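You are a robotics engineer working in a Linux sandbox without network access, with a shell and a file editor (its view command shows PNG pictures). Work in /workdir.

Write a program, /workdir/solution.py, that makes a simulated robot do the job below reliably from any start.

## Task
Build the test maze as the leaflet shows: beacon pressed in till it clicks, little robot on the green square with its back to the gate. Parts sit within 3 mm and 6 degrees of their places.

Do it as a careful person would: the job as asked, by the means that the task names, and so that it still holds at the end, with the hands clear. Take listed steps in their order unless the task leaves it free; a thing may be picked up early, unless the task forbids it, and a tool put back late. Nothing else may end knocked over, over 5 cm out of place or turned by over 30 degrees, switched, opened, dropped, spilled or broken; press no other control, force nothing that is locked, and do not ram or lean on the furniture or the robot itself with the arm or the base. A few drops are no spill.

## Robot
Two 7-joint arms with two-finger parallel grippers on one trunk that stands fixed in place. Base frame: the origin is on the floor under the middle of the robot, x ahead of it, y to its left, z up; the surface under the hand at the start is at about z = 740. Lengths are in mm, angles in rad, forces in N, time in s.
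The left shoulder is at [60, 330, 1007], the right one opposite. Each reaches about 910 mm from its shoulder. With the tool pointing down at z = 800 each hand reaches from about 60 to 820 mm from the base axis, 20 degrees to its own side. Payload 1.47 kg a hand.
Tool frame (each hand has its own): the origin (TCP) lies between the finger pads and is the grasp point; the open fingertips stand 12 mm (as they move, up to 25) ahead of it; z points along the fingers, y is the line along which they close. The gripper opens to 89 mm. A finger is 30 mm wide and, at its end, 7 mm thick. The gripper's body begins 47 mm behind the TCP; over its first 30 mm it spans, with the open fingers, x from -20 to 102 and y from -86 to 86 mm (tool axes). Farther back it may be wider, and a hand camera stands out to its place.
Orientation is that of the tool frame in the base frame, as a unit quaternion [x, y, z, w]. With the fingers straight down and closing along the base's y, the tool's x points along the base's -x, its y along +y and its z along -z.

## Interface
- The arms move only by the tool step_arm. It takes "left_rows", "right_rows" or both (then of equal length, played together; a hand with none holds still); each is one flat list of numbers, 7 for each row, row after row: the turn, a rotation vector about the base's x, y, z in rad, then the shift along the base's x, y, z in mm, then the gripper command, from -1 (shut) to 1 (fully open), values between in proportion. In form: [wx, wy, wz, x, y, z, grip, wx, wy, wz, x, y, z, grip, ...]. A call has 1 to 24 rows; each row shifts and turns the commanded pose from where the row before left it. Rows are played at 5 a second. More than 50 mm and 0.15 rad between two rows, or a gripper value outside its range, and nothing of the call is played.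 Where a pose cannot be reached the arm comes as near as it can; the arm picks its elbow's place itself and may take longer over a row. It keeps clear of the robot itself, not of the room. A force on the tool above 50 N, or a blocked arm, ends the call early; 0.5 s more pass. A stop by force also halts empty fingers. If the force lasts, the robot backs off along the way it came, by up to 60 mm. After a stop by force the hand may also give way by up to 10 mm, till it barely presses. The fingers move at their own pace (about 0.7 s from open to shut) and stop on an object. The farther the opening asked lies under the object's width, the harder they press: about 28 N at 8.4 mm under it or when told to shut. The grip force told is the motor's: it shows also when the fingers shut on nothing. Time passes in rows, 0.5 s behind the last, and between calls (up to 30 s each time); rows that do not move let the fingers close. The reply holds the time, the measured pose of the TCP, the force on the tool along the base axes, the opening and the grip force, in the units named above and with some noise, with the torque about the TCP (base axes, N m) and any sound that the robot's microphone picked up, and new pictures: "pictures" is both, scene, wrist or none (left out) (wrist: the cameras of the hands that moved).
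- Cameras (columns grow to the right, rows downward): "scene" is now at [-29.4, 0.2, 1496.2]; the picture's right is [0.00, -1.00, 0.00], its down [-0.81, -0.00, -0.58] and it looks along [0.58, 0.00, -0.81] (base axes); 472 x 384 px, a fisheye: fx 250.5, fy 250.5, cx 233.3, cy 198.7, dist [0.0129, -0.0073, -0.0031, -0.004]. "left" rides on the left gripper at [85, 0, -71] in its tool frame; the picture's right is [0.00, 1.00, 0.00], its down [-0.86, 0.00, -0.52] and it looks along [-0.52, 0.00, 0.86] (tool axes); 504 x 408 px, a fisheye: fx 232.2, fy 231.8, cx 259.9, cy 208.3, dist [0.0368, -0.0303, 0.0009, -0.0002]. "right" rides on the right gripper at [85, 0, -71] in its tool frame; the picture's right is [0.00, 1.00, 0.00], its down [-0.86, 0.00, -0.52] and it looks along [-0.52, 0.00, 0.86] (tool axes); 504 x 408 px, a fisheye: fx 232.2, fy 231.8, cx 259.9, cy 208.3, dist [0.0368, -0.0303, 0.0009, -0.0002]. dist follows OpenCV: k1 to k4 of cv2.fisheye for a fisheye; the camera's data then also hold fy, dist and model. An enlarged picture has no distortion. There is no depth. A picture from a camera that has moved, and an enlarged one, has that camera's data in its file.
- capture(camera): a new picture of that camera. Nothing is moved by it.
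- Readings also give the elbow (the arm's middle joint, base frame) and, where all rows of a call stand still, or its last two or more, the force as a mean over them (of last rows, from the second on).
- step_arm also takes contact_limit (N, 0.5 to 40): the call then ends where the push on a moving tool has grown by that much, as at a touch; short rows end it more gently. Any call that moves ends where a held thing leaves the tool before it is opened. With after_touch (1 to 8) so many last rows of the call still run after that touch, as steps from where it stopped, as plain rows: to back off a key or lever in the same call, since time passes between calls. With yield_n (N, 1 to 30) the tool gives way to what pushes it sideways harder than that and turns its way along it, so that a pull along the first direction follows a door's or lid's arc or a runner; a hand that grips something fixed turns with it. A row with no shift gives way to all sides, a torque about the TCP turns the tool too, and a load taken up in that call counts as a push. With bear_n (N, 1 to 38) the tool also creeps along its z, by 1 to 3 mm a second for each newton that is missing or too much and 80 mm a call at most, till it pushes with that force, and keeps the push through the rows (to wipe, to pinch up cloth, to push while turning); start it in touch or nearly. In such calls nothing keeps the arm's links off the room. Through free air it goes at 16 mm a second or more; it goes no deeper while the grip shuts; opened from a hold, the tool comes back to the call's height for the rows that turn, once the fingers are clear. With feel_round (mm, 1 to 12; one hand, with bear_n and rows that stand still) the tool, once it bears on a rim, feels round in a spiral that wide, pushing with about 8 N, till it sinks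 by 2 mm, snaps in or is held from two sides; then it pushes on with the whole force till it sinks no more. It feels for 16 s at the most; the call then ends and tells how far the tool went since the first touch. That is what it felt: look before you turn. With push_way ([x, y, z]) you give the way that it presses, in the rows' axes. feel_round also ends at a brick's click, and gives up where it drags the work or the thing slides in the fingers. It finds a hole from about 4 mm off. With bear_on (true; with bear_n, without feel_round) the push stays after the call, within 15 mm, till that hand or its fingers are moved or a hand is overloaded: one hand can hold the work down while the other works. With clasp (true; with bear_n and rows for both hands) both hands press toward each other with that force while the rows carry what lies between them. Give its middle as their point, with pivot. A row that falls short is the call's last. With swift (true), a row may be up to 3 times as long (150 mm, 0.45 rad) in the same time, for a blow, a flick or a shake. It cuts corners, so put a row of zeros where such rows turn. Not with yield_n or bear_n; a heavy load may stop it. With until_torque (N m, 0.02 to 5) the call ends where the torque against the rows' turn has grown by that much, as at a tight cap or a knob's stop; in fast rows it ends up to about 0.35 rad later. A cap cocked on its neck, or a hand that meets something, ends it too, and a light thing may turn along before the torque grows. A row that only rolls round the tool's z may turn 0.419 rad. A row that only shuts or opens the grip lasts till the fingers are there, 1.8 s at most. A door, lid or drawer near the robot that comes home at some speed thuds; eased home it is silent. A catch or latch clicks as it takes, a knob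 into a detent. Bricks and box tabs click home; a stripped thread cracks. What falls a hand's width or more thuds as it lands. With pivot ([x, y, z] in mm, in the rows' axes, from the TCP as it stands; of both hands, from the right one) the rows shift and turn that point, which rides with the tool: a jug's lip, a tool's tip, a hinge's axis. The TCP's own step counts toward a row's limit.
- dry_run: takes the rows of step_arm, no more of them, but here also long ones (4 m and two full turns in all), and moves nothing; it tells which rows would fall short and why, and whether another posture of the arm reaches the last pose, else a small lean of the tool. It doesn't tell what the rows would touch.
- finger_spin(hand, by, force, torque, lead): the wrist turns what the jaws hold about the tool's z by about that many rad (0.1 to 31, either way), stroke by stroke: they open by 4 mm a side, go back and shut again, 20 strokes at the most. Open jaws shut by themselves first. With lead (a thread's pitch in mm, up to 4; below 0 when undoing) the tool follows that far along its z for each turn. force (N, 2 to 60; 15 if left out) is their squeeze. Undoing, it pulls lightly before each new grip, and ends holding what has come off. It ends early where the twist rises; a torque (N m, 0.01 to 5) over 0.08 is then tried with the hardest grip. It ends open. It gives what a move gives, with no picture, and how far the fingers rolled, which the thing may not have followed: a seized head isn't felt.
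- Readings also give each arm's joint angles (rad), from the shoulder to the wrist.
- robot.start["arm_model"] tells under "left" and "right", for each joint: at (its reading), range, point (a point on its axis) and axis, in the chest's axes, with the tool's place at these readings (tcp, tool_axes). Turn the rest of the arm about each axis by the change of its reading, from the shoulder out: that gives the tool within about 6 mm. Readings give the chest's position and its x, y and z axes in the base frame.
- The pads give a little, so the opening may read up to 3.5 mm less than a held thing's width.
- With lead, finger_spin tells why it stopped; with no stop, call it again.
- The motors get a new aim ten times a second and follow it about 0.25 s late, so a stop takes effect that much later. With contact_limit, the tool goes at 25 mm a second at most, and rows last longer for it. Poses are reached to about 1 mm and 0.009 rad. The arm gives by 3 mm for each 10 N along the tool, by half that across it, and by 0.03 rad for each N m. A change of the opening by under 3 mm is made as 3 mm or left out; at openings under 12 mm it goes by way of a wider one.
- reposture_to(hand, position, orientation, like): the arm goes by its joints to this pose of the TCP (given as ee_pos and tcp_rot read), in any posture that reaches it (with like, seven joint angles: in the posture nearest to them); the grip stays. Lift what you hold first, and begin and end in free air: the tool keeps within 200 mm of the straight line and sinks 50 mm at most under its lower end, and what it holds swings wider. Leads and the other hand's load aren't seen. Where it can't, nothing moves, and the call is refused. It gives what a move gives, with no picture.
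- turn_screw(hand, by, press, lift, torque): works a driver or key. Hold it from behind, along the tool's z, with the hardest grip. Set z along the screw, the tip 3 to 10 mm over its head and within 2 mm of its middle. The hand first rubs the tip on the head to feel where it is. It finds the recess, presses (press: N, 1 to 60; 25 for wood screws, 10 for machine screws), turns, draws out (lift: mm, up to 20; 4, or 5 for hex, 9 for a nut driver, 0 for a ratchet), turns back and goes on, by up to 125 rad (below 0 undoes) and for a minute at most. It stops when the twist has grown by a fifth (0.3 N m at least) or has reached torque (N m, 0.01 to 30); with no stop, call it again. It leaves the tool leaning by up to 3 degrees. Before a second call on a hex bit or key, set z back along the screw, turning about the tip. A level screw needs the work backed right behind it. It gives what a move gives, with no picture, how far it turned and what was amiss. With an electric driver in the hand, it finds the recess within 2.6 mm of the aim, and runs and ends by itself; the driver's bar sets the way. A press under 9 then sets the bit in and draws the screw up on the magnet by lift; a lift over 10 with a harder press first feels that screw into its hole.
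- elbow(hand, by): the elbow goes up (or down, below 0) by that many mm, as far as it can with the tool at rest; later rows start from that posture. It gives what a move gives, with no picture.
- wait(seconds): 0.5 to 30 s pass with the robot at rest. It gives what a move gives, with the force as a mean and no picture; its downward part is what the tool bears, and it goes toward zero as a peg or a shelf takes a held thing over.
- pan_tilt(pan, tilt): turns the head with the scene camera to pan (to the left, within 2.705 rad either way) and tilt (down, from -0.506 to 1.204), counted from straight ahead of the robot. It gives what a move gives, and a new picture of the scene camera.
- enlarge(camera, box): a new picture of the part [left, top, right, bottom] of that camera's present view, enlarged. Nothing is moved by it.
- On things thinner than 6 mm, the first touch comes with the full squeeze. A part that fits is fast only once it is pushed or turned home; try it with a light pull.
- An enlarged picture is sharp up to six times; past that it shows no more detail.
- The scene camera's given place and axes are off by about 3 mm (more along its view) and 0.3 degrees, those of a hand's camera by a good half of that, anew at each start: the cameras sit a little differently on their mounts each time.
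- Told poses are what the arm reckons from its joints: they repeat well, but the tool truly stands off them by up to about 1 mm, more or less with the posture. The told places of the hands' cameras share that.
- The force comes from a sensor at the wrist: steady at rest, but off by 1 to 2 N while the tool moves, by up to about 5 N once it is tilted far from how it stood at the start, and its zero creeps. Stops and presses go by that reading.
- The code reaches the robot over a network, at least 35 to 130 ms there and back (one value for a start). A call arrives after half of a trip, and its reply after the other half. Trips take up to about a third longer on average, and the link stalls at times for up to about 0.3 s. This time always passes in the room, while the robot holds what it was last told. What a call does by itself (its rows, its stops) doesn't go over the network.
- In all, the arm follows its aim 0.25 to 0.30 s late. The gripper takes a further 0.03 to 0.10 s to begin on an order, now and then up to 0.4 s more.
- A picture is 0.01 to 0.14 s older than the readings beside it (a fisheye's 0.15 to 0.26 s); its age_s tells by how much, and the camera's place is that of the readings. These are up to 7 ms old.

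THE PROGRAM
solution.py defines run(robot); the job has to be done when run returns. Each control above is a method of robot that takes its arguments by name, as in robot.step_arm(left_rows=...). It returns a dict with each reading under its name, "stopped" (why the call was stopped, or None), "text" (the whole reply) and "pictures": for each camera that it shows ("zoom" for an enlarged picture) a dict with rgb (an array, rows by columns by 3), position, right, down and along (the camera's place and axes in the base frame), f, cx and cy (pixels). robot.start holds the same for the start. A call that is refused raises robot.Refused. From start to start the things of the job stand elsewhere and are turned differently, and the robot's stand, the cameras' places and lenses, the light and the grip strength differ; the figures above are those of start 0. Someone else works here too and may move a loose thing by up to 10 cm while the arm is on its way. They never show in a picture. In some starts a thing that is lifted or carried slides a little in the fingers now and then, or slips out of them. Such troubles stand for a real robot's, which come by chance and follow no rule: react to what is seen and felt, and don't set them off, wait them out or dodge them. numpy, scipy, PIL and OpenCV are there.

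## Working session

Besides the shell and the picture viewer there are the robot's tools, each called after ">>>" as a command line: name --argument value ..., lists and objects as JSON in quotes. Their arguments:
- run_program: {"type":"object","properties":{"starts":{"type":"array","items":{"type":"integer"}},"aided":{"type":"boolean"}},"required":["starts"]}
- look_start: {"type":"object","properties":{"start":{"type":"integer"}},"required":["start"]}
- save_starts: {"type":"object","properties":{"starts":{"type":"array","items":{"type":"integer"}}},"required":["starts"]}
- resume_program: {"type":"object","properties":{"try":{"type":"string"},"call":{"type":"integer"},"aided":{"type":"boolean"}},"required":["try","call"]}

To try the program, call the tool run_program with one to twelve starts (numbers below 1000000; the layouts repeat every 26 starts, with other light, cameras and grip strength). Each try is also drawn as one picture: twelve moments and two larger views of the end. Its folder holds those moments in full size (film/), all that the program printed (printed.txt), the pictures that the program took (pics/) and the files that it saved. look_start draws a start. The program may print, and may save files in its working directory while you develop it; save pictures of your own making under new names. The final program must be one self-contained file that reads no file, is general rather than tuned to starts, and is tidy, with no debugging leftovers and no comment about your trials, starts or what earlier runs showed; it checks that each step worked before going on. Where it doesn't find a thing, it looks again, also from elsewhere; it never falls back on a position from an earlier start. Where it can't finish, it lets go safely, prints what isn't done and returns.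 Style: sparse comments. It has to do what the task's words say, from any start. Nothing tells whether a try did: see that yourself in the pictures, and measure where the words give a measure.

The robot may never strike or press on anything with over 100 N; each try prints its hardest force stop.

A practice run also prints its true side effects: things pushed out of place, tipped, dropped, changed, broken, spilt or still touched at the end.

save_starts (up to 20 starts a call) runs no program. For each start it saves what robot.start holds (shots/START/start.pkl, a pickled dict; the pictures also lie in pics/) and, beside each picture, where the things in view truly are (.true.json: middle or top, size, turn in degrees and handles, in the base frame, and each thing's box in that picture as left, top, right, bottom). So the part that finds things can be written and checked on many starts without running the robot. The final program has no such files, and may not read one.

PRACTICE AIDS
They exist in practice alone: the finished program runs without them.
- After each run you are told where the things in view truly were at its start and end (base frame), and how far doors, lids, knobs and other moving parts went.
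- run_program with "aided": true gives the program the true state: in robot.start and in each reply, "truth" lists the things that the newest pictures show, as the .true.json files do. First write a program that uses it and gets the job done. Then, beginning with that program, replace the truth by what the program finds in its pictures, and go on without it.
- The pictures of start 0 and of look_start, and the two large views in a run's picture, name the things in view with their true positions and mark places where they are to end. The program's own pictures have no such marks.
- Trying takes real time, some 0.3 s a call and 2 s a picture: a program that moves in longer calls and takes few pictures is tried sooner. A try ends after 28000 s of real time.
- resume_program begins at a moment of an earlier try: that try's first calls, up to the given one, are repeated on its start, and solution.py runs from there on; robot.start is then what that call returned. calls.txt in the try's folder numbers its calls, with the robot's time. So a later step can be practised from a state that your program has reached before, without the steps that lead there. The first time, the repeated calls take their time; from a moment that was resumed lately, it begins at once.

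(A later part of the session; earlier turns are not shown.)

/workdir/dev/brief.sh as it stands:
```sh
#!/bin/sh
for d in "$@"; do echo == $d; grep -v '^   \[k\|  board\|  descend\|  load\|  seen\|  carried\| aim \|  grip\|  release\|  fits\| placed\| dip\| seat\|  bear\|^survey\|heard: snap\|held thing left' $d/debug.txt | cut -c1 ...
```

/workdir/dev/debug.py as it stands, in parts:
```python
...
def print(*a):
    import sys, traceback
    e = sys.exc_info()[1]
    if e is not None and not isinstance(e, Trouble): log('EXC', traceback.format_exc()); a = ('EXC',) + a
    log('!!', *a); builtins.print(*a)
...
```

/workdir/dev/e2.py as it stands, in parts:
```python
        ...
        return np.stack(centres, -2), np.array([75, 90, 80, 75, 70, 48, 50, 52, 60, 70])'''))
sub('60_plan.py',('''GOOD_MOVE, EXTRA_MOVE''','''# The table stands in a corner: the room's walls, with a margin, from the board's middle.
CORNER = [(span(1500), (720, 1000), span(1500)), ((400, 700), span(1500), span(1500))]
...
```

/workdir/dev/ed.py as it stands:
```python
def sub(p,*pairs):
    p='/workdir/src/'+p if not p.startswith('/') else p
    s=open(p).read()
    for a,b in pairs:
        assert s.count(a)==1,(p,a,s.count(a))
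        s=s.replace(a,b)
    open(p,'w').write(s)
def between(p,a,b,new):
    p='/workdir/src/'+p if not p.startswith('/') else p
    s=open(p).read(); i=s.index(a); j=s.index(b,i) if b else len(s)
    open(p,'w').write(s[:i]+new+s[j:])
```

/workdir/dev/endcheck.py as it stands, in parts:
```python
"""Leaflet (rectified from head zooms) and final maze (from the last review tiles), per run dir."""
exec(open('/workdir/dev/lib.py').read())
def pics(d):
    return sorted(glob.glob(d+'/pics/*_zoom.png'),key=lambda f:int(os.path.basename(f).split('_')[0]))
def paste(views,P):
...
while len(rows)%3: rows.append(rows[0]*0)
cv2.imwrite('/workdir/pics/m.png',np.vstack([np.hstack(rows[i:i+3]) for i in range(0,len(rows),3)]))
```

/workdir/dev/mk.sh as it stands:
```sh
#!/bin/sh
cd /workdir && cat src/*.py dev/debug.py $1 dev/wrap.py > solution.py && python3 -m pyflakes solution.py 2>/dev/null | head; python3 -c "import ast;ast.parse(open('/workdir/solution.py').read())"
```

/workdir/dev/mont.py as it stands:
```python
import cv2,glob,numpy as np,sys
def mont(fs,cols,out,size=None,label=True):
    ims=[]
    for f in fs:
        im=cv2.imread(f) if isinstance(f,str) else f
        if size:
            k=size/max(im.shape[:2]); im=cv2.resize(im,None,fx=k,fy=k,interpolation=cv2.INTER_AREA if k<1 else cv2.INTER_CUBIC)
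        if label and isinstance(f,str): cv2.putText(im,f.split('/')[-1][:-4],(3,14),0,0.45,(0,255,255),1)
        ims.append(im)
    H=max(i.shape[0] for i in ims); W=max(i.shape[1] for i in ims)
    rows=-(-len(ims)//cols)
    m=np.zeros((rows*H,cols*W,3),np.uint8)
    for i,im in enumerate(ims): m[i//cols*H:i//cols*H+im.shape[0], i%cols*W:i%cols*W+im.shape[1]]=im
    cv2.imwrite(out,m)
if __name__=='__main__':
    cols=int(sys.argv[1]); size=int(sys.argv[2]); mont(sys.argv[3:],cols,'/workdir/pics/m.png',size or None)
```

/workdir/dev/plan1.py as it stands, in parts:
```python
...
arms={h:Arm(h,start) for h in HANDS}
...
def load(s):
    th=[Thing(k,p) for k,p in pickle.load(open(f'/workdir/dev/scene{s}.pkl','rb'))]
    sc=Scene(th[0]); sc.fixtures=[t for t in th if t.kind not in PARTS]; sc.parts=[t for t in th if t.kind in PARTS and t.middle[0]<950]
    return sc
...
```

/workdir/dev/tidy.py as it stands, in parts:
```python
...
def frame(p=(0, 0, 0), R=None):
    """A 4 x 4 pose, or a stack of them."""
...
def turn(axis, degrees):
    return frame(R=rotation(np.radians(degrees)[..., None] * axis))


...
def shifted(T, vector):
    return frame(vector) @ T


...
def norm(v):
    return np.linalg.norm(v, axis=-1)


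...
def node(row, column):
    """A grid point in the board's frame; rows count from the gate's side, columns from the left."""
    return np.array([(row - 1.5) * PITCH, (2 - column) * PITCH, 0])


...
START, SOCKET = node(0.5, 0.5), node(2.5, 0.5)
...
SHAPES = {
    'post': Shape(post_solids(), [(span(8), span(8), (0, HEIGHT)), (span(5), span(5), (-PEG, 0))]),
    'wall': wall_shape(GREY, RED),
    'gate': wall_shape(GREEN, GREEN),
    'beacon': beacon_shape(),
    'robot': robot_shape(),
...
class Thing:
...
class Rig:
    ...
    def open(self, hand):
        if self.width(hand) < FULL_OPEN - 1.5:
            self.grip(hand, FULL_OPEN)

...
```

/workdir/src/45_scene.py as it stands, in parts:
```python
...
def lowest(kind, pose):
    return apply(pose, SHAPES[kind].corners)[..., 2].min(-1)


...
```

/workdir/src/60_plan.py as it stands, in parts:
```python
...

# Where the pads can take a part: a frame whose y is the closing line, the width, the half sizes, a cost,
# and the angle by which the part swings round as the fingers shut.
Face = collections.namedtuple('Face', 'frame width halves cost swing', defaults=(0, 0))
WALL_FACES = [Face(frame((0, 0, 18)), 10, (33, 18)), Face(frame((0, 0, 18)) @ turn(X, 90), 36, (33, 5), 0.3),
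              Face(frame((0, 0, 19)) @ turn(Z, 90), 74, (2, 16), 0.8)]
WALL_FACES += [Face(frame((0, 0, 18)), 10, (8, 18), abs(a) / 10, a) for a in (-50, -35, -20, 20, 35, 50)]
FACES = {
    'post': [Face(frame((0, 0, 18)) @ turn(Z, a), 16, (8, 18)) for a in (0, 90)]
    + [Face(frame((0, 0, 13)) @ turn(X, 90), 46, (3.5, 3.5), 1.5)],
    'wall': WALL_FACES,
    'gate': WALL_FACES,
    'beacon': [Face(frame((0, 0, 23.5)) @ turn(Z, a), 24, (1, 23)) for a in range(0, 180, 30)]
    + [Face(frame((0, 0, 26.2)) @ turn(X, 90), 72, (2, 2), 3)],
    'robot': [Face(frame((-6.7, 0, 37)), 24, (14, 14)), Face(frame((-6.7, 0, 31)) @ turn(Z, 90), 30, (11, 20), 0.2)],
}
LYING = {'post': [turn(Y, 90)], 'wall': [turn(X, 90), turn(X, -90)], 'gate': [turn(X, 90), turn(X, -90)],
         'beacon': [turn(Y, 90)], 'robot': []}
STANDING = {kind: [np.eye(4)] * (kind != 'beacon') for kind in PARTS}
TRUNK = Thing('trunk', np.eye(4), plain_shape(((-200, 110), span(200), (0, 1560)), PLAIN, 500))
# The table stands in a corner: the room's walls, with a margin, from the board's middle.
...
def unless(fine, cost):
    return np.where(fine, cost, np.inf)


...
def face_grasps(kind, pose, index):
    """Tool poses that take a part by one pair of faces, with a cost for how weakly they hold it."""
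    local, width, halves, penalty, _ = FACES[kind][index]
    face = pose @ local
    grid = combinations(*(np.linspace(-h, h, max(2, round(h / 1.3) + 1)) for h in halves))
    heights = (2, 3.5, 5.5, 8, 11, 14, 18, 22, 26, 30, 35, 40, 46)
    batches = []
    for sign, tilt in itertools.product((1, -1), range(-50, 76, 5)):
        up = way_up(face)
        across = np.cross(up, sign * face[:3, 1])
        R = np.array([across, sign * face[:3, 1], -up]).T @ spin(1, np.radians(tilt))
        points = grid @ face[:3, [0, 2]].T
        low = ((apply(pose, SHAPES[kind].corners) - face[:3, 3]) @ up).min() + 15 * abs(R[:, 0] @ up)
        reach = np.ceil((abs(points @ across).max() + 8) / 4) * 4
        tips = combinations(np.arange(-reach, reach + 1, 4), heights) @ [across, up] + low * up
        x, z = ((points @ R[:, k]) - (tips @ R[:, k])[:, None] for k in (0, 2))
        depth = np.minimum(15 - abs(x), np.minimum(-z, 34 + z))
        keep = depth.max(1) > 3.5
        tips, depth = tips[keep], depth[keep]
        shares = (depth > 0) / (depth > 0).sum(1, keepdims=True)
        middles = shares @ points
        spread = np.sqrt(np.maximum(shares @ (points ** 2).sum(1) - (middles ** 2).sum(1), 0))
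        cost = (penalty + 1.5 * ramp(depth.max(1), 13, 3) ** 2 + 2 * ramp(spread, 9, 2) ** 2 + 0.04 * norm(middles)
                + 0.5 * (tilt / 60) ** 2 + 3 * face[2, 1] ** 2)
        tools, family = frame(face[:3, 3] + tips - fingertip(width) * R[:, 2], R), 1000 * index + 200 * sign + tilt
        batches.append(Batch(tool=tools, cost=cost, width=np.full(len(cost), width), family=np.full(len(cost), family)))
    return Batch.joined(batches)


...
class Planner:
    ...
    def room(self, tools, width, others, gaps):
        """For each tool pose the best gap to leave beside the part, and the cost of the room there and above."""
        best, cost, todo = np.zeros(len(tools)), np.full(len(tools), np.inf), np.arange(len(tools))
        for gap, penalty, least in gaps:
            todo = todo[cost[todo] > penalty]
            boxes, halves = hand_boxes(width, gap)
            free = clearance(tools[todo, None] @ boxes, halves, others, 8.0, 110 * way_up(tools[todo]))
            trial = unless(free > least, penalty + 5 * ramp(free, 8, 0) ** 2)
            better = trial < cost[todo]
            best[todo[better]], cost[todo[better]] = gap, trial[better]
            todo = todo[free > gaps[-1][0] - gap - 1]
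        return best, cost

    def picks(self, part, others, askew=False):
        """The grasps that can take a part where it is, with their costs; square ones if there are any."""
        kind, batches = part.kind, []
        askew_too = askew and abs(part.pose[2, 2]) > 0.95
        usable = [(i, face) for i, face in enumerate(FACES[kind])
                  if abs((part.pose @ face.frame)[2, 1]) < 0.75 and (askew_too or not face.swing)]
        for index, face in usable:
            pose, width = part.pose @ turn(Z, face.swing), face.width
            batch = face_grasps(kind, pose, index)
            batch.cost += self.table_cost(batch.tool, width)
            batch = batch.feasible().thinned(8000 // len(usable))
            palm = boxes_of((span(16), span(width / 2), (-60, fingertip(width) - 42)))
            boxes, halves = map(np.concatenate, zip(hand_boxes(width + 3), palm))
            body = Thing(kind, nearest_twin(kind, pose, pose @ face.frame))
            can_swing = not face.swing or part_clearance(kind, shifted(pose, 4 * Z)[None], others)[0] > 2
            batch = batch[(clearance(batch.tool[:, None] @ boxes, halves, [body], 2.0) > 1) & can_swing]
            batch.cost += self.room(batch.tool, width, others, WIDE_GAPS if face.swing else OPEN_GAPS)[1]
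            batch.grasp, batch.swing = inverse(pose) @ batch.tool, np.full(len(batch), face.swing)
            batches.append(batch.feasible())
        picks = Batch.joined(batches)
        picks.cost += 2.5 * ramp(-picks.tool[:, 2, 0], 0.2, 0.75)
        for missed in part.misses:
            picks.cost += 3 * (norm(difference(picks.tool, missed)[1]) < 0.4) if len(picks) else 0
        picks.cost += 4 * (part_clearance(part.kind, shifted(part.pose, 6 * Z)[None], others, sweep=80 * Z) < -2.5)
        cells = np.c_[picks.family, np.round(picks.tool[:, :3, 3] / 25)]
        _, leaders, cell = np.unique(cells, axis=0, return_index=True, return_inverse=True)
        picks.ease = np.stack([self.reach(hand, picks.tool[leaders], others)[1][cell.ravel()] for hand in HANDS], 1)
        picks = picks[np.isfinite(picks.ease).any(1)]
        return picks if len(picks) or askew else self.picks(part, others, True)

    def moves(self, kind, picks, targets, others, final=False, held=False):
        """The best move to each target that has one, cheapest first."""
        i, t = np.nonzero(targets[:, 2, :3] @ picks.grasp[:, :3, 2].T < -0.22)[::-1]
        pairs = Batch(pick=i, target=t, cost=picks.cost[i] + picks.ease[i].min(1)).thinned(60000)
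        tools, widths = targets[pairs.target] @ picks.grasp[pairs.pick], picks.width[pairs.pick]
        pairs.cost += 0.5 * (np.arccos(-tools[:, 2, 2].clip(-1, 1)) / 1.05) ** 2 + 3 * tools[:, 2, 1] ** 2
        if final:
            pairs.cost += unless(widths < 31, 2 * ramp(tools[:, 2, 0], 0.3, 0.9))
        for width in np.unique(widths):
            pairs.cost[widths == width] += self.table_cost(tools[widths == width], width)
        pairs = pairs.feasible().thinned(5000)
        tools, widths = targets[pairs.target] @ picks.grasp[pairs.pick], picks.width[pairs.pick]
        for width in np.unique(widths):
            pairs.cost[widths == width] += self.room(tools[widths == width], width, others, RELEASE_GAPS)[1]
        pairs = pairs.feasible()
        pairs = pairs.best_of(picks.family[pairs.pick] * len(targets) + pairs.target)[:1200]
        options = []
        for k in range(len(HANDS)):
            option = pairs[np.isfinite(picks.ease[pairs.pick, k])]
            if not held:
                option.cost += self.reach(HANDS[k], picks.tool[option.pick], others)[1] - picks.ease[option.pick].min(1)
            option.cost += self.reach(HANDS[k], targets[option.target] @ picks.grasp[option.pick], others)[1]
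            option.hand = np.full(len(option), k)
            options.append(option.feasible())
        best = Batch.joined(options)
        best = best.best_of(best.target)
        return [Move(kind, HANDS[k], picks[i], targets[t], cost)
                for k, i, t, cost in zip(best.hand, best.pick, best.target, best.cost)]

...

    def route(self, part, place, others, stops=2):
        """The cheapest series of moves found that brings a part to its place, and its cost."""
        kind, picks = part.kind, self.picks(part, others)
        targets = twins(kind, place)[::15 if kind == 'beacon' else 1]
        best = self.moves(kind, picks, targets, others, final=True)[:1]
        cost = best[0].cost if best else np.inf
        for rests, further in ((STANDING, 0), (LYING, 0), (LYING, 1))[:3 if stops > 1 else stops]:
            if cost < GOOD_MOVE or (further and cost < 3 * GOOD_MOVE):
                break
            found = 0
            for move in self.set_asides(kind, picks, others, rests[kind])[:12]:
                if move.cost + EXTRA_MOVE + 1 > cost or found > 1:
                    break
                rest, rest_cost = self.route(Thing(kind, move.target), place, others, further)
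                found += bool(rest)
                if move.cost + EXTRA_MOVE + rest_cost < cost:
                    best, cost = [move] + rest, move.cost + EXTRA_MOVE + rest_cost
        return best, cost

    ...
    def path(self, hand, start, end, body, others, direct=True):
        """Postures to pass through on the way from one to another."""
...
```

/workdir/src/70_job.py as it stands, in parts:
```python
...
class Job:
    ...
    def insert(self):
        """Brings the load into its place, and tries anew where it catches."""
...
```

```bash
cd /workdir && export OMP_NUM_THREADS=1 && python3 - <<'E'
import sys; sys.path.insert(0,'dev')
from ed import sub
sub('60_plan.py',
("""# Where the pads can take a part: a frame whose y is the closing line, the width, the half sizes, a cost,
# and the angle by which the part swings round as the fingers shut.
Face = collections.namedtuple('Face', 'frame width halves cost swing', defaults=(0, 0))
""","""# Where the pads can take a part: a frame whose y is the closing line, the width, the half sizes, a cost,
# whether they meet it askew, and the angle by which it then swings round as the fingers shut.
Face = collections.namedtuple('Face', 'frame width halves cost askew swing', defaults=(0, False, 0))
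"""),
("(8, 18), abs(a) / 10, a) for a in","(8, 18), abs(a) / 10, True, a) for a in"),
("""    + [Face(frame((0, 0, 13)) @ turn(X, 90), 46, (3.5, 3.5), 1.5)],
""","""    + [Face(frame((0, 0, 13)) @ turn(X, 90), 46, (3.5, 3.5), 1.5)]
    + [Face(frame((0, 0, 17)) @ turn(Z, a), 22.6, (1, 17), 1, True) for a in (-45, 45)],
"""),
("""Face(frame((-6.7, 0, 31)) @ turn(Z, 90), 30, (11, 20), 0.2)],
}
""","""Face(frame((-6.7, 0, 31)) @ turn(Z, 90), 30, (11, 20), 0.2)]
    + [Face(frame((-6.7, 0, 37)) @ turn(Z, a), 38.4, (1, 14), 1, True) for a in (-51.3, 51.3)],
}
# The grips by which a part may be fitted into its place.
FITTING_WIDTHS = (10, 16, 24, 30)
"""),
("local, width, halves, penalty, _ = FACES[kind][index]","local, width, halves, penalty, *_ = FACES[kind][index]"),
("askew_too = askew and abs(part.pose[2, 2]) > 0.95","askew_too = (askew or len(part.misses) > 2) and abs(part.pose[2, 2]) > 0.95"),
("(askew_too or not face.swing)]","(askew_too or not face.askew)]"),
("unless(widths < 31, 2 *","unless(np.isin(widths, FITTING_WIDTHS), 2 *"),
("square ones if there are any.","square ones as long as they serve."),
)
E
timeout 550 python3 dev/plan2.py 19 19; cat > dev/z3.py <<'E'
exec(open('/workdir/dev/plan1.py').read().split("if __name__")[0])
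sc=load(19); pl=Planner(arms,sc,parked); sc.parts=[]
for kind in ('robot','post'):
    for x,y in ((909,171),(925,171),(940,250)):
        out=''
        for yaw in range(0,180,15):
            pose=frame((x,y,750))@turn(Z,yaw)@frame(-SHAPES[kind].middle); pose=shifted(pose,(sc.table-lowest(kind,pose))*Z)
            mv,c=pl.route(Thing(kind,pose),sc.board.pose@frame(START if kind=='robot' else node(1,1)),sc.fixtures)
            out+=' %8s'%('%d/%.1f'%(mv[0].width,c) if mv else '-')
        print(kind,x,round(float(norm(Thing(kind,pose).middle-arms['left'].shoulder))),out,flush=True)
E
timeout 400 python3 dev/z3.py
```

```text
layout 19
  robot at [909, 171, 765]   lean   0 t  2.1 l w38 s0 50>50 c2.8 | r w30 s0 15>15 c0.4
  gate at [745, -273, 757]   lean   0 t  0.7 r w10 s0 5>5 c4.9
  moves 16
layout 19
  robot at [909, 171, 765]   lean   0 t  2.1 l w38 s0 50>50 c2.8 | r w30 s0 15>15 c0.5
  gate at [745, -273, 757]   lean   0 t  0.7 r w10 s0 15>15 c4.9
  moves 16
robot 909 897    24/3.1   24/3.6   38/6.1   30/5.3   30/4.1   30/3.8   30/3.5   30/5.1   38/6.5   24/6.7   24/5.7   24/5.5
robot 925 912    24/4.3   24/5.0   38/6.7   30/8.2   30/5.1   30/4.4   30/4.4   30/9.3   38/8.1   24/8.5   24/6.4   24/6.1
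robot 940 916    24/4.1   24/4.8   24/7.8   38/7.0   30/7.0   30/6.5   30/6.8   30/5.4   38/8.4   38/9.0   24/7.2   24/6.5
post 909 898    16/3.5   16/4.4  16/11.9   16/5.3   16/3.8   16/3.4   16/3.5   16/4.1        -   16/5.3   16/3.8   16/3.6
post 925 913    16/4.3   16/7.8   22/7.2   16/8.6   16/4.7   16/4.2   16/4.3   16/7.8   22/7.2   16/8.6   16/4.7   16/4.1
post 940 917    16/5.9   16/6.3   22/8.1   22/8.1   16/6.4   16/6.2   16/6.4   16/6.9   22/8.2   22/8.1   16/6.3   16/6.1
```

```bash
cd /workdir && export OMP_NUM_THREADS=1 && python3 - <<'E'
import sys; sys.path.insert(0,'dev')
from ed import sub
sub('60_plan.py',
("def route(self, part, place, others, stops=2):","def route(self, part, place, others, stops=2, askew=False):"),
("kind, picks = part.kind, self.picks(part, others)\n        targets","kind, picks = part.kind, self.picks(part, others, askew)\n        targets"),
("""        return best, cost

    def clear_level""","""        return (best, cost) if best or askew or stops < 2 else self.route(part, place, others, stops, True)

    def clear_level"""),
)
E
timeout 400 python3 dev/z3.py | grep post; sh dev/mk.sh
```

```text
post 909 898    16/3.5   16/4.4  16/11.9   16/5.3   16/3.8   16/3.4   16/3.5   16/4.1   22/6.2   16/5.3   16/3.7   16/3.6
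post 925 913    16/4.3   16/7.8   22/7.2   16/8.6   16/4.6   16/4.1   16/4.3   16/7.8   22/7.3   16/8.6   16/4.7   16/4.2
post 940 917    16/5.4   16/6.3   22/7.9   22/8.1   16/6.6   16/6.1   16/5.4   16/6.3   22/8.3   22/8.0   16/6.3   16/6.2
```

>>> run_program --starts '[19,17,23,45]' --aided false

```text
start 19: the program ran to its end; ended at 881 s after 531 calls; force stops 0; side effects: none; picture: runs/053_start19/film.png
truly, at the start (base frame, mm): maze post middle [693.0, 420.0, 763.0], turned 24.0 degrees; maze post middle [439.0, 178.0, 763.0], turned 158.0 degrees; maze post middle [516.0, 245.0, 763.0], turned 18.0 degrees; maze post middle [541.0, 344.0, 763.0], turned -78.0 degrees; maze post middle [411.0, 122.0, 763.0], turned -90.0 degrees; maze post middle [615.0, 156.0, 763.0], turned -138.0 degrees; maze wall middle [730.0, -488.0, 758.0], turned 29.0 degrees; maze wall middle [446.0, -27.0, 758.0], turned 158.0 degrees; maze wall middle [456.0, -145.0, 758.0], turned -56.0 degrees; maze wall middle [601.0, -426.0, 762.0], turned 80.0 degrees; maze wall middle [426.0, -392.0, 758.0], turned 166.0 degrees; maze wall middle [399.0, -211.0, 758.0], turned -75.0 degrees; green gate middle [745.0, -273.0, 758.0], turned 176.0 degrees; little robot middle [908.0, 171.0, 766.0], turned 127.0 degrees; beacon middle [485.0, 367.0, 752.0], turned 82.0 degrees; post holder middle [650.0, 250.0, 748.0], turned -90.0 degrees
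truly, at the end (base frame, mm): maze post middle [624.0, 34.0, 768.0], turned 0.0 degrees; maze post middle [708.0, -50.0, 768.0], turned 90.0 degrees; maze post middle [624.0, -50.0, 768.0], turned 90.0 degrees; maze post middle [708.0, 34.0, 768.0], turned -90.0 degrees; maze post middle [708.0, -134.0, 768.0], turned 90.0 degrees; maze post middle [624.0, -134.0, 768.0], turned -92.0 degrees; maze wall middle [708.0, -176.0, 773.0], turned 90.0 degrees; maze wall middle [709.0, 76.0, 773.0], turned -90.0 degrees; maze wall middle [583.0, 34.0, 773.0], turned 0.0 degrees; maze wall middle [625.0, -92.0, 773.0], turned -90.0 degrees; maze wall middle [667.0, -50.0, 773.0], turned 0.0 degrees; maze wall middle [709.0, -8.0, 773.0], turned -90.0 degrees; green gate middle [540.0, 76.0, 773.0], turned -90.0 degrees; little robot middle [583.0, 76.0, 781.0], turned -90.0 degrees; beacon middle [750.0, 76.0, 781.0], turned 180.0 degrees
real 669 cpu 85 calls 532 clock 881

start 17: the program ran to its end; ended at 1096 s after 660 calls; force stops 0; side effects: none; picture: runs/053_start17/film.png
truly, at the start (base frame, mm): maze post middle [764.0, 343.0, 763.0], turned 109.0 degrees; maze post middle [431.0, 137.0, 763.0], turned 169.0 degrees; maze post middle [669.0, 387.0, 763.0], turned 9.0 degrees; maze post middle [859.0, 248.0, 763.0], turned 12.0 degrees; maze post middle [411.0, 232.0, 763.0], turned 92.0 degrees; maze post middle [336.0, 381.0, 763.0], turned 155.0 degrees; maze wall middle [440.0, -112.0, 758.0], turned 127.0 degrees; maze wall middle [337.0, -222.0, 758.0], turned -89.0 degrees; maze wall middle [412.0, -337.0, 758.0], turned -137.0 degrees; maze wall middle [824.0, -288.0, 758.0], turned -111.0 degrees; maze wall middle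 [694.0, -396.0, 758.0], turned 142.0 degrees; maze wall middle [516.0, -221.0, 758.0], turned 40.0 degrees; green gate middle [627.0, -223.0, 764.0], turned -90.0 degrees; little robot middle [579.0, 416.0, 766.0], turned -45.0 degrees; beacon middle [514.0, 223.0, 752.0], turned -145.0 degrees; post holder middle [600.0, 300.0, 748.0], turned -90.0 degrees
truly, at the end (base frame, mm): maze post middle [574.0, 0.0, 768.0], turned 90.0 degrees; maze post middle [658.0, -84.0, 768.0], turned 90.0 degrees; maze post middle [574.0, 84.0, 768.0], turned 0.0 degrees; maze post middle [658.0, 0.0, 768.0], turned -90.0 degrees; maze post middle [574.0, -84.0, 768.0], turned 0.0 degrees; maze post middle [658.0, 84.0, 768.0], turned -90.0 degrees; maze wall middle [658.0, 126.0, 773.0], turned -90.0 degrees; maze wall middle [659.0, 42.0, 773.0], turned -90.0 degrees; maze wall middle [658.0, -126.0, 773.0], turned 90.0 degrees; maze wall middle [616.0, 1.0, 773.0], turned 180.0 degrees; maze wall middle [575.0, -42.0, 773.0], turned -90.0 degrees; maze wall middle [532.0, 84.0, 773.0], turned 0.0 degrees; green gate middle [490.0, 126.0, 773.0], turned -90.0 degrees; little robot middle [534.0, 125.0, 781.0], turned -90.0 degrees; beacon middle [700.0, 126.0, 781.0], turned -132.0 degrees
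The wall slipped out.
real 832 cpu 121 calls 661 clock 1096

start 23: the program ran to its end; ended at 1043 s after 623 calls; force stops 0; side effects: none; picture: runs/053_start23/film.png
truly, at the start (base frame, mm): maze post middle [556.0, 338.0, 763.0], turned -123.0 degrees; maze post middle [615.0, 482.0, 763.0], turned -111.0 degrees; maze post middle [483.0, 186.0, 763.0], turned 2.0 degrees; maze post middle [484.0, 241.0, 763.0], turned -26.0 degrees; maze post middle [842.0, 358.0, 763.0], turned 71.0 degrees; maze post middle [847.0, 320.0, 763.0], turned 157.0 degrees; maze wall middle [463.0, -250.0, 758.0], turned -18.0 degrees; maze wall middle [535.0, -58.0, 758.0], turned -163.0 degrees; maze wall middle [882.0, -130.0, 758.0], turned 80.0 degrees; maze wall middle [736.0, -122.0, 758.0], turned 174.0 degrees; maze wall middle [491.0, 32.0, 758.0], turned -44.0 degrees; maze wall middle [732.0, -324.0, 758.0], turned -66.0 degrees; green gate middle [659.0, -123.0, 745.0], turned -23.0 degrees; little robot middle [494.0, 114.0, 766.0], turned 72.0 degrees; beacon middle [447.0, 336.0, 752.0], turned -69.0 degrees; wall holder middle [715.0, -200.0, 747.0], turned -90.0 degrees
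truly, at the end (base frame, mm): maze post middle [674.0, 100.0, 768.0], turned -90.0 degrees; maze post middle [674.0, 184.0, 768.0], turned 180.0 degrees; maze post middle [758.0, 16.0, 768.0], turned 90.0 degrees; maze post middle [674.0, 16.0, 768.0], turned -90.0 degrees; maze post middle [758.0, 184.0, 768.0], turned 90.0 degrees; maze post middle [758.0, 100.0, 768.0], turned -180.0 degrees; maze wall middle [758.0, -26.0, 773.0], turned -90.0 degrees; maze wall middle [633.0, 184.0, 773.0], turned 180.0 degrees; maze wall middle [758.0, 226.0, 773.0], turned 90.0 degrees; maze wall middle [759.0, 141.0, 773.0], turned -90.0 degrees; maze wall middle [675.0, 58.0, 773.0], turned 90.0 degrees; green gate middle [590.0, 226.0, 773.0], turned 90.0 degrees; little robot middle [633.0, 227.0, 781.0], turned -90.0 degrees; beacon middle [800.0, 226.0, 781.0], turned -150.0 degrees
real 847 cpu 183 calls 624 clock 1043

start 45: the program ran to its end; ended at 875 s after 531 calls; force stops 0; side effects: none; picture: runs/053_start45/film.png
truly, at the start (base frame, mm): maze post middle [693.0, 421.0, 763.0], turned 24.0 degrees; maze post middle [439.0, 178.0, 763.0], turned 158.0 degrees; maze post middle [516.0, 245.0, 763.0], turned 18.0 degrees; maze post middle [541.0, 345.0, 763.0], turned -78.0 degrees; maze post middle [411.0, 122.0, 763.0], turned -89.0 degrees; maze post middle [615.0, 157.0, 763.0], turned -138.0 degrees; maze wall middle [730.0, -488.0, 758.0], turned 29.0 degrees; maze wall middle [446.0, -26.0, 758.0], turned 158.0 degrees; maze wall middle [456.0, -144.0, 758.0], turned -56.0 degrees; maze wall middle [601.0, -426.0, 762.0], turned 80.0 degrees; maze wall middle [426.0, -392.0, 758.0], turned 166.0 degrees; maze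 wall middle [399.0, -211.0, 758.0], turned -75.0 degrees; green gate middle [745.0, -273.0, 758.0], turned 176.0 degrees; little robot middle [908.0, 171.0, 766.0], turned 127.0 degrees; beacon middle [485.0, 367.0, 752.0], turned 82.0 degrees; wall holder middle [665.0, -350.0, 747.0], turned -90.0 degrees
truly, at the end (base frame, mm): maze post middle [624.0, 34.0, 768.0], turned 0.0 degrees; maze post middle [708.0, -50.0, 768.0], turned 90.0 degrees; maze post middle [624.0, -50.0, 768.0], turned 1.0 degrees; maze post middle [708.0, 34.0, 768.0], turned -89.0 degrees; maze post middle [708.0, -134.0, 768.0], turned 90.0 degrees; maze post middle [624.0, -134.0, 768.0], turned -90.0 degrees; maze wall middle [709.0, -176.0, 773.0], turned 90.0 degrees; maze wall middle [708.0, 76.0, 773.0], turned -90.0 degrees; maze wall middle [582.0, 34.0, 773.0], turned 0.0 degrees; maze wall middle [625.0, -92.0, 773.0], turned -90.0 degrees; maze wall middle [667.0, -49.0, 773.0], turned 0.0 degrees; maze wall middle [709.0, -8.0, 773.0], turned -90.0 degrees; green gate middle [539.0, 76.0, 773.0], turned -90.0 degrees; little robot middle [582.0, 76.0, 781.0], turned -90.0 degrees; beacon middle [750.0, 76.0, 781.0], turned 175.0 degrees
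real 672 cpu 97 calls 532 clock 875
```

```bash
cd /workdir && sh dev/brief.sh runs/053_start17 runs/053_start23 runs/053_start19 runs/053_start45; cat runs/051_start17/printed.txt; awk '{print $1,$2,$4}' runs/051_start17/calls.txt | tail -190 | awk '{printf "%s:%s:%s ", $1,$2,substr($3,1,3)} END{print ""}'
```

```text
== runs/053_start17
      >> the right tool went since the first touch: [-1.3, -0.8, -8.3]
      >> stopped in row 2 (right hand): it sank and bears again, or is held from two sides; the commanded pose is now the measured one
 felt [-1.49 -0.3  -1.62]
MOVE beacon at [515, 224, 751] 90 [('left', 24, 0, 4.3), ('left', 24, 0, 2.9)] 303.1
MOVE beacon at [422, 448, 751] 90 [('left', 24, 0, 3.0)] 359.7
MOVE beacon at [423, 447, 751] 90 [('left', 24, 0, 3.1)] 369.1
  by joints
!! The wall slipped out.
MOVE wall at [541, -130, 760] 90 [('right', 36, 0, 6.8), ('right', 74, 0, 5.6), ('right', 10, 0, 0.7)] 664.6
MOVE wall at [401, -425, 744] 90 [('right', 74, 0, 5.7), ('right', 10, 0, 0.7)] 774.6
MOVE wall at [401, -425, 757] 180 [('right', 74, 0, 5.2), ('right', 74, 0, 5.7), ('right', 10, 0, 0.8)] 821.3
MOVE wall at [400, -424, 744] 90 [('right', 74, 0, 5.7), ('right', 10, 0, 0.7)] 874.3
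MOVE gate at [627, -222, 763] 5 [('right', 10, 0, 4.9)] 1023.7
!! real 832 cpu 121 calls 661 clock 1096
== runs/053_start23
      >> the left tool went since the first touch: [-1.5, 0.7, 0.3]
      >> stopped in row 2 (left hand): it sank and bears again, or is held from two sides; the commanded pose is now the measured one
 felt [-0.72  0.1   0.21]
MOVE beacon at [446, 337, 750] 90 [('left', 24, 0, 2.7)] 299.7
MOVE wall at [536, -58, 757] 2 [('left', 10, 0, 0.3)] 400.5
MOVE wall at [264, -3, 751] 68 [('right', 74, 0, 2.3), ('left', 10, 0, 0.4)] 621.5
MOVE wall at [883, -130, 757] 0 [('right', 74, 0, 4.1), ('left', 10, 0, 0.4)] 650.1
MOVE gate at [659, -123, 744] 90 [('right', 36, 0, 5.2), ('right', 74, 0, 6.6), ('left', 10, 0, 4.9)] 812.5
MOVE gate at [426, 0, 744] 90 [('right', 74, 0, 6.6), ('left', 10, 0, 4.9)] 867.7
  slide [-1.42  0.86  0.   -0.    0.    0.01]
  slide [ 0.88 -0.61  0.   -0.    0.   -0.  ]
  slide [-0.32  0.7   0.   -0.    0.    0.  ]
  slide [-0.29  0.64  0.   -0.    0.    0.  ]
  slide [-0.48  0.44  0.   -0.    0.   -0.  ]
  slide [ 0.81  0.49  0.   -0.    0.    0.  ]
!! real 847 cpu 183 calls 624 clock 1043
== runs/053_start19
      >> the left tool went since the first touch: [-1.1, 1.1, 0.3]
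      >> stopped in row 2 (left hand): it sank and bears again, or is held from two sides; the commanded pose is now the measured one
 felt [-0.39  0.23  0.58]
MOVE beacon at [486, 368, 750] 90 [('left', 24, 0, 2.8)] 327.0
MOVE wall at [601, -426, 761] 7 [('right', 10, 0, 0.3)] 581.0
MOVE robot at [909, 170, 765] 0 [('left', 38, 0, 2.8), ('right', 30, 0, 0.4)] 681.7
  slide [-0.19 -1.76 -0.   -0.    0.    0.  ]
  slide [-0.13  0.08 -0.   -0.    0.    0.  ]
  slide [-0.13  0.08 -0.   -0.    0.    0.  ]
!! real 669 cpu 85 calls 532 clock 881
== runs/053_start45
      >> the left tool went since the first touch: [-1.8, 1.2, 0.1]
      >> stopped in row 2 (left hand): it sank and bears again, or is held from two sides; the commanded pose is now the measured one
 felt [-0.32  0.   -0.09]
MOVE beacon at [485, 367, 751] 90 [('left', 24, 0, 2.7)] 324.4
MOVE wall at [600, -425, 761] 7 [('right', 10, 0, 0.3)] 572.9
MOVE robot at [908, 171, 765] 0 [('left', 38, 0, 2.8), ('right', 30, 0, 0.5)] 671.7
  slide [-0.43 -1.41 -0.   -0.   -0.   -0.01]
  slide [-0.23  0.81 -0.   -0.   -0.    0.01]
  slide [-0.33 -0.47 -0.   -0.   -0.   -0.  ]
!! real 672 cpu 97 calls 532 clock 875
The arm refuses the way.
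The post slipped out.
The beacon slipped out.
No way was found to bring a gate.
No way was found to bring a gate.
No way was found to bring a gate.
No way was found to bring a gate.
569:920.2:enl 570:920.3:enl 571:921.7:ste 572:925.7:ste 573:925.8:enl 574:925.9:enl 575:927.2:ste 576:928.8:ste 577:930.2:ste 578:933.0:ste 579:934.6:ste 580:934.7:enl 581:934.8:enl 582:938.9:rep 583:941.2:rep 584:942.4:ste 585:942.5:enl 586:944.5:ste 587:947.5:ste 588:947.6:enl 589:950.4:ste 590:951.5:rep 591:952.6:ste 592:952.7:enl 593:958.5:rep 594:959.7:ste 595:959.8:enl 596:963.2:ste 597:965.6:ste 598:965.7:enl 599:968.6:ste 600:973.0:rep 601:974.2:ste 602:974.3:enl 603:975.8:enl 604:978.5:rep 605:980.7:rep 606:981.9:ste 607:982.0:enl 608:982.1:enl 609:982.1:enl 610:982.2:enl 611:987.3:rep 612:989.5:rep 613:990.7:ste 614:990.8:enl 615:990.9:enl 616:991.0:enl 617:991.1:enl 618:994.8:rep 619:996.8:ste 620:996.8:enl 621:998.5:enl 622:1001.5:rep 623:1003.5:rep 624:1004.7:ste 625:1004.8:enl 626:1004.9:enl 627:1005.0:enl 628:1005.1:enl 629:1010.1:rep 630:1013.0:rep 631:1014.9:ste 632:1015.0:enl 633:1015.1:enl 634:1015.2:enl 635:1015.3:enl 636:1018.4:rep 637:1019.6:ste 638:1019.6:enl 639:1020.6:enl 640:1024.7:rep 641:1026.7:rep 642:1027.9:ste 643:1028.0:enl 644:1028.1:enl 645:1028.2:enl 646:1028.3:enl 647:1033.5:rep 648:1036.3:rep 649:1038.3:ste 650:1038.3:enl 651:1038.5:enl 652:1038.5:enl 653:1038.6:enl 654:1042.6:rep 655:1045.8:rep 656:1047.9:ste 657:1048.0:enl 658:1048.1:enl 659:1048.2:enl 660:1048.3:enl 661:1048.3:enl 662:1048.5:enl 663:1051.2:rep 664:1052.9:rep 665:1054.8:ste 666:1054.9:enl 667:1055.0:enl 668:1055.1:enl 669:1057.3:rep 670:1060.5:rep 671:1062.5:ste 672:1062.5:enl 673:1062.7:enl 674:1062.7:enl 675:1062.8:enl 676:1062.9:enl 677:1063.0:enl 678:1065.5:rep 679:1066.7:ste 680:1066.7:enl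 681:1066.8:enl 682:1066.9:enl 683:1068.3:rep 684:1069.3:pan 685:1069.4:enl 686:1069.5:enl 687:1069.6:enl 688:1069.7:enl 689:1069.8:enl 690:1069.9:enl 691:1070.0:enl 692:1070.1:enl 693:1087.7:rep 694:1088.9:ste 695:1089.0:enl 696:1090.9:enl 697:1093.6:rep 698:1095.8:rep 699:1097.0:ste 700:1097.1:enl 701:1097.2:enl 702:1097.3:enl 703:1097.3:enl 704:1103.3:rep 705:1106.1:rep 706:1108.0:ste 707:1108.1:enl 708:1108.2:enl 709:1108.3:enl 710:1108.4:enl 711:1111.4:rep 712:1112.6:ste 713:1112.7:enl 714:1123.1:rep 715:1125.9:rep 716:1127.1:ste 717:1127.2:enl 718:1132.1:rep 719:1133.4:rep 720:1134.6:ste 721:1134.7:enl 722:1138.3:ste 723:1141.1:ste 724:1141.2:enl 725:1143.5:ste 726:1144.7:ste 727:1147.1:ste 728:1148.5:ste 729:1152.7:ste 730:1152.8:dry 731:1158.2:ste 732:1160.6:ste 733:1160.7:enl 734:1160.8:enl 735:1162.3:ste 736:1164.9:ste 737:1164.9:enl 738:1165.0:enl 739:1166.5:ste 740:1171.0:ste 741:1171.1:enl 742:1175.7:ste 743:1176.9:ste 744:1178.1:ste 745:1179.3:ste 746:1182.1:ste 747:1183.9:ste 748:1184.0:enl 749:1184.1:enl 750:1186.5:rep 751:1188.2:rep 752:1191.0:rep 753:1192.9:ste 754:1193.0:enl 755:1193.1:enl 756:1193.2:enl 757:1193.3:enl 758:1198.1:rep 
```

```bash
cd /workdir && export OMP_NUM_THREADS=1 && python3 - <<'E'
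exec(open('/workdir/dev/lib.py').read())
d='runs/051_start17'
calls=[l.split() for l in open(d+'/calls.txt') if l[0].isdigit()]
enl=[int(c[0]) for c in calls if c[3]=='enlarge']
F=sorted(glob.glob(d+'/pics/*_zoom.png'),key=lambda f:int(os.path.basename(f).split('_')[0]))
print(len(enl),len(F))
m=dict(zip(enl,F)); ims=[]
for c in (585,588,592,595,598,602,603,621,639,696,713,721):
    im=cv2.imread(m[c]); s=400/max(im.shape[:2]); im=cv2.resize(im,None,fx=s,fy=s); o=np.zeros((400,400,3),np.uint8); o[:im.shape[0],:im.shape[1]]=im
    o=(255*(o/np.percentile(o,99.5)).clip(0,1)**0.8).astype(np.uint8)
    cv2.putText(o,str(c),(5,20),0,0.7,(0,255,255),2); ims.append(o)
cv2.imwrite('pics/m.png',np.vstack([np.hstack(ims[i:i+4]) for i in (0,4,8)]))
E
```

```text
275 275
```

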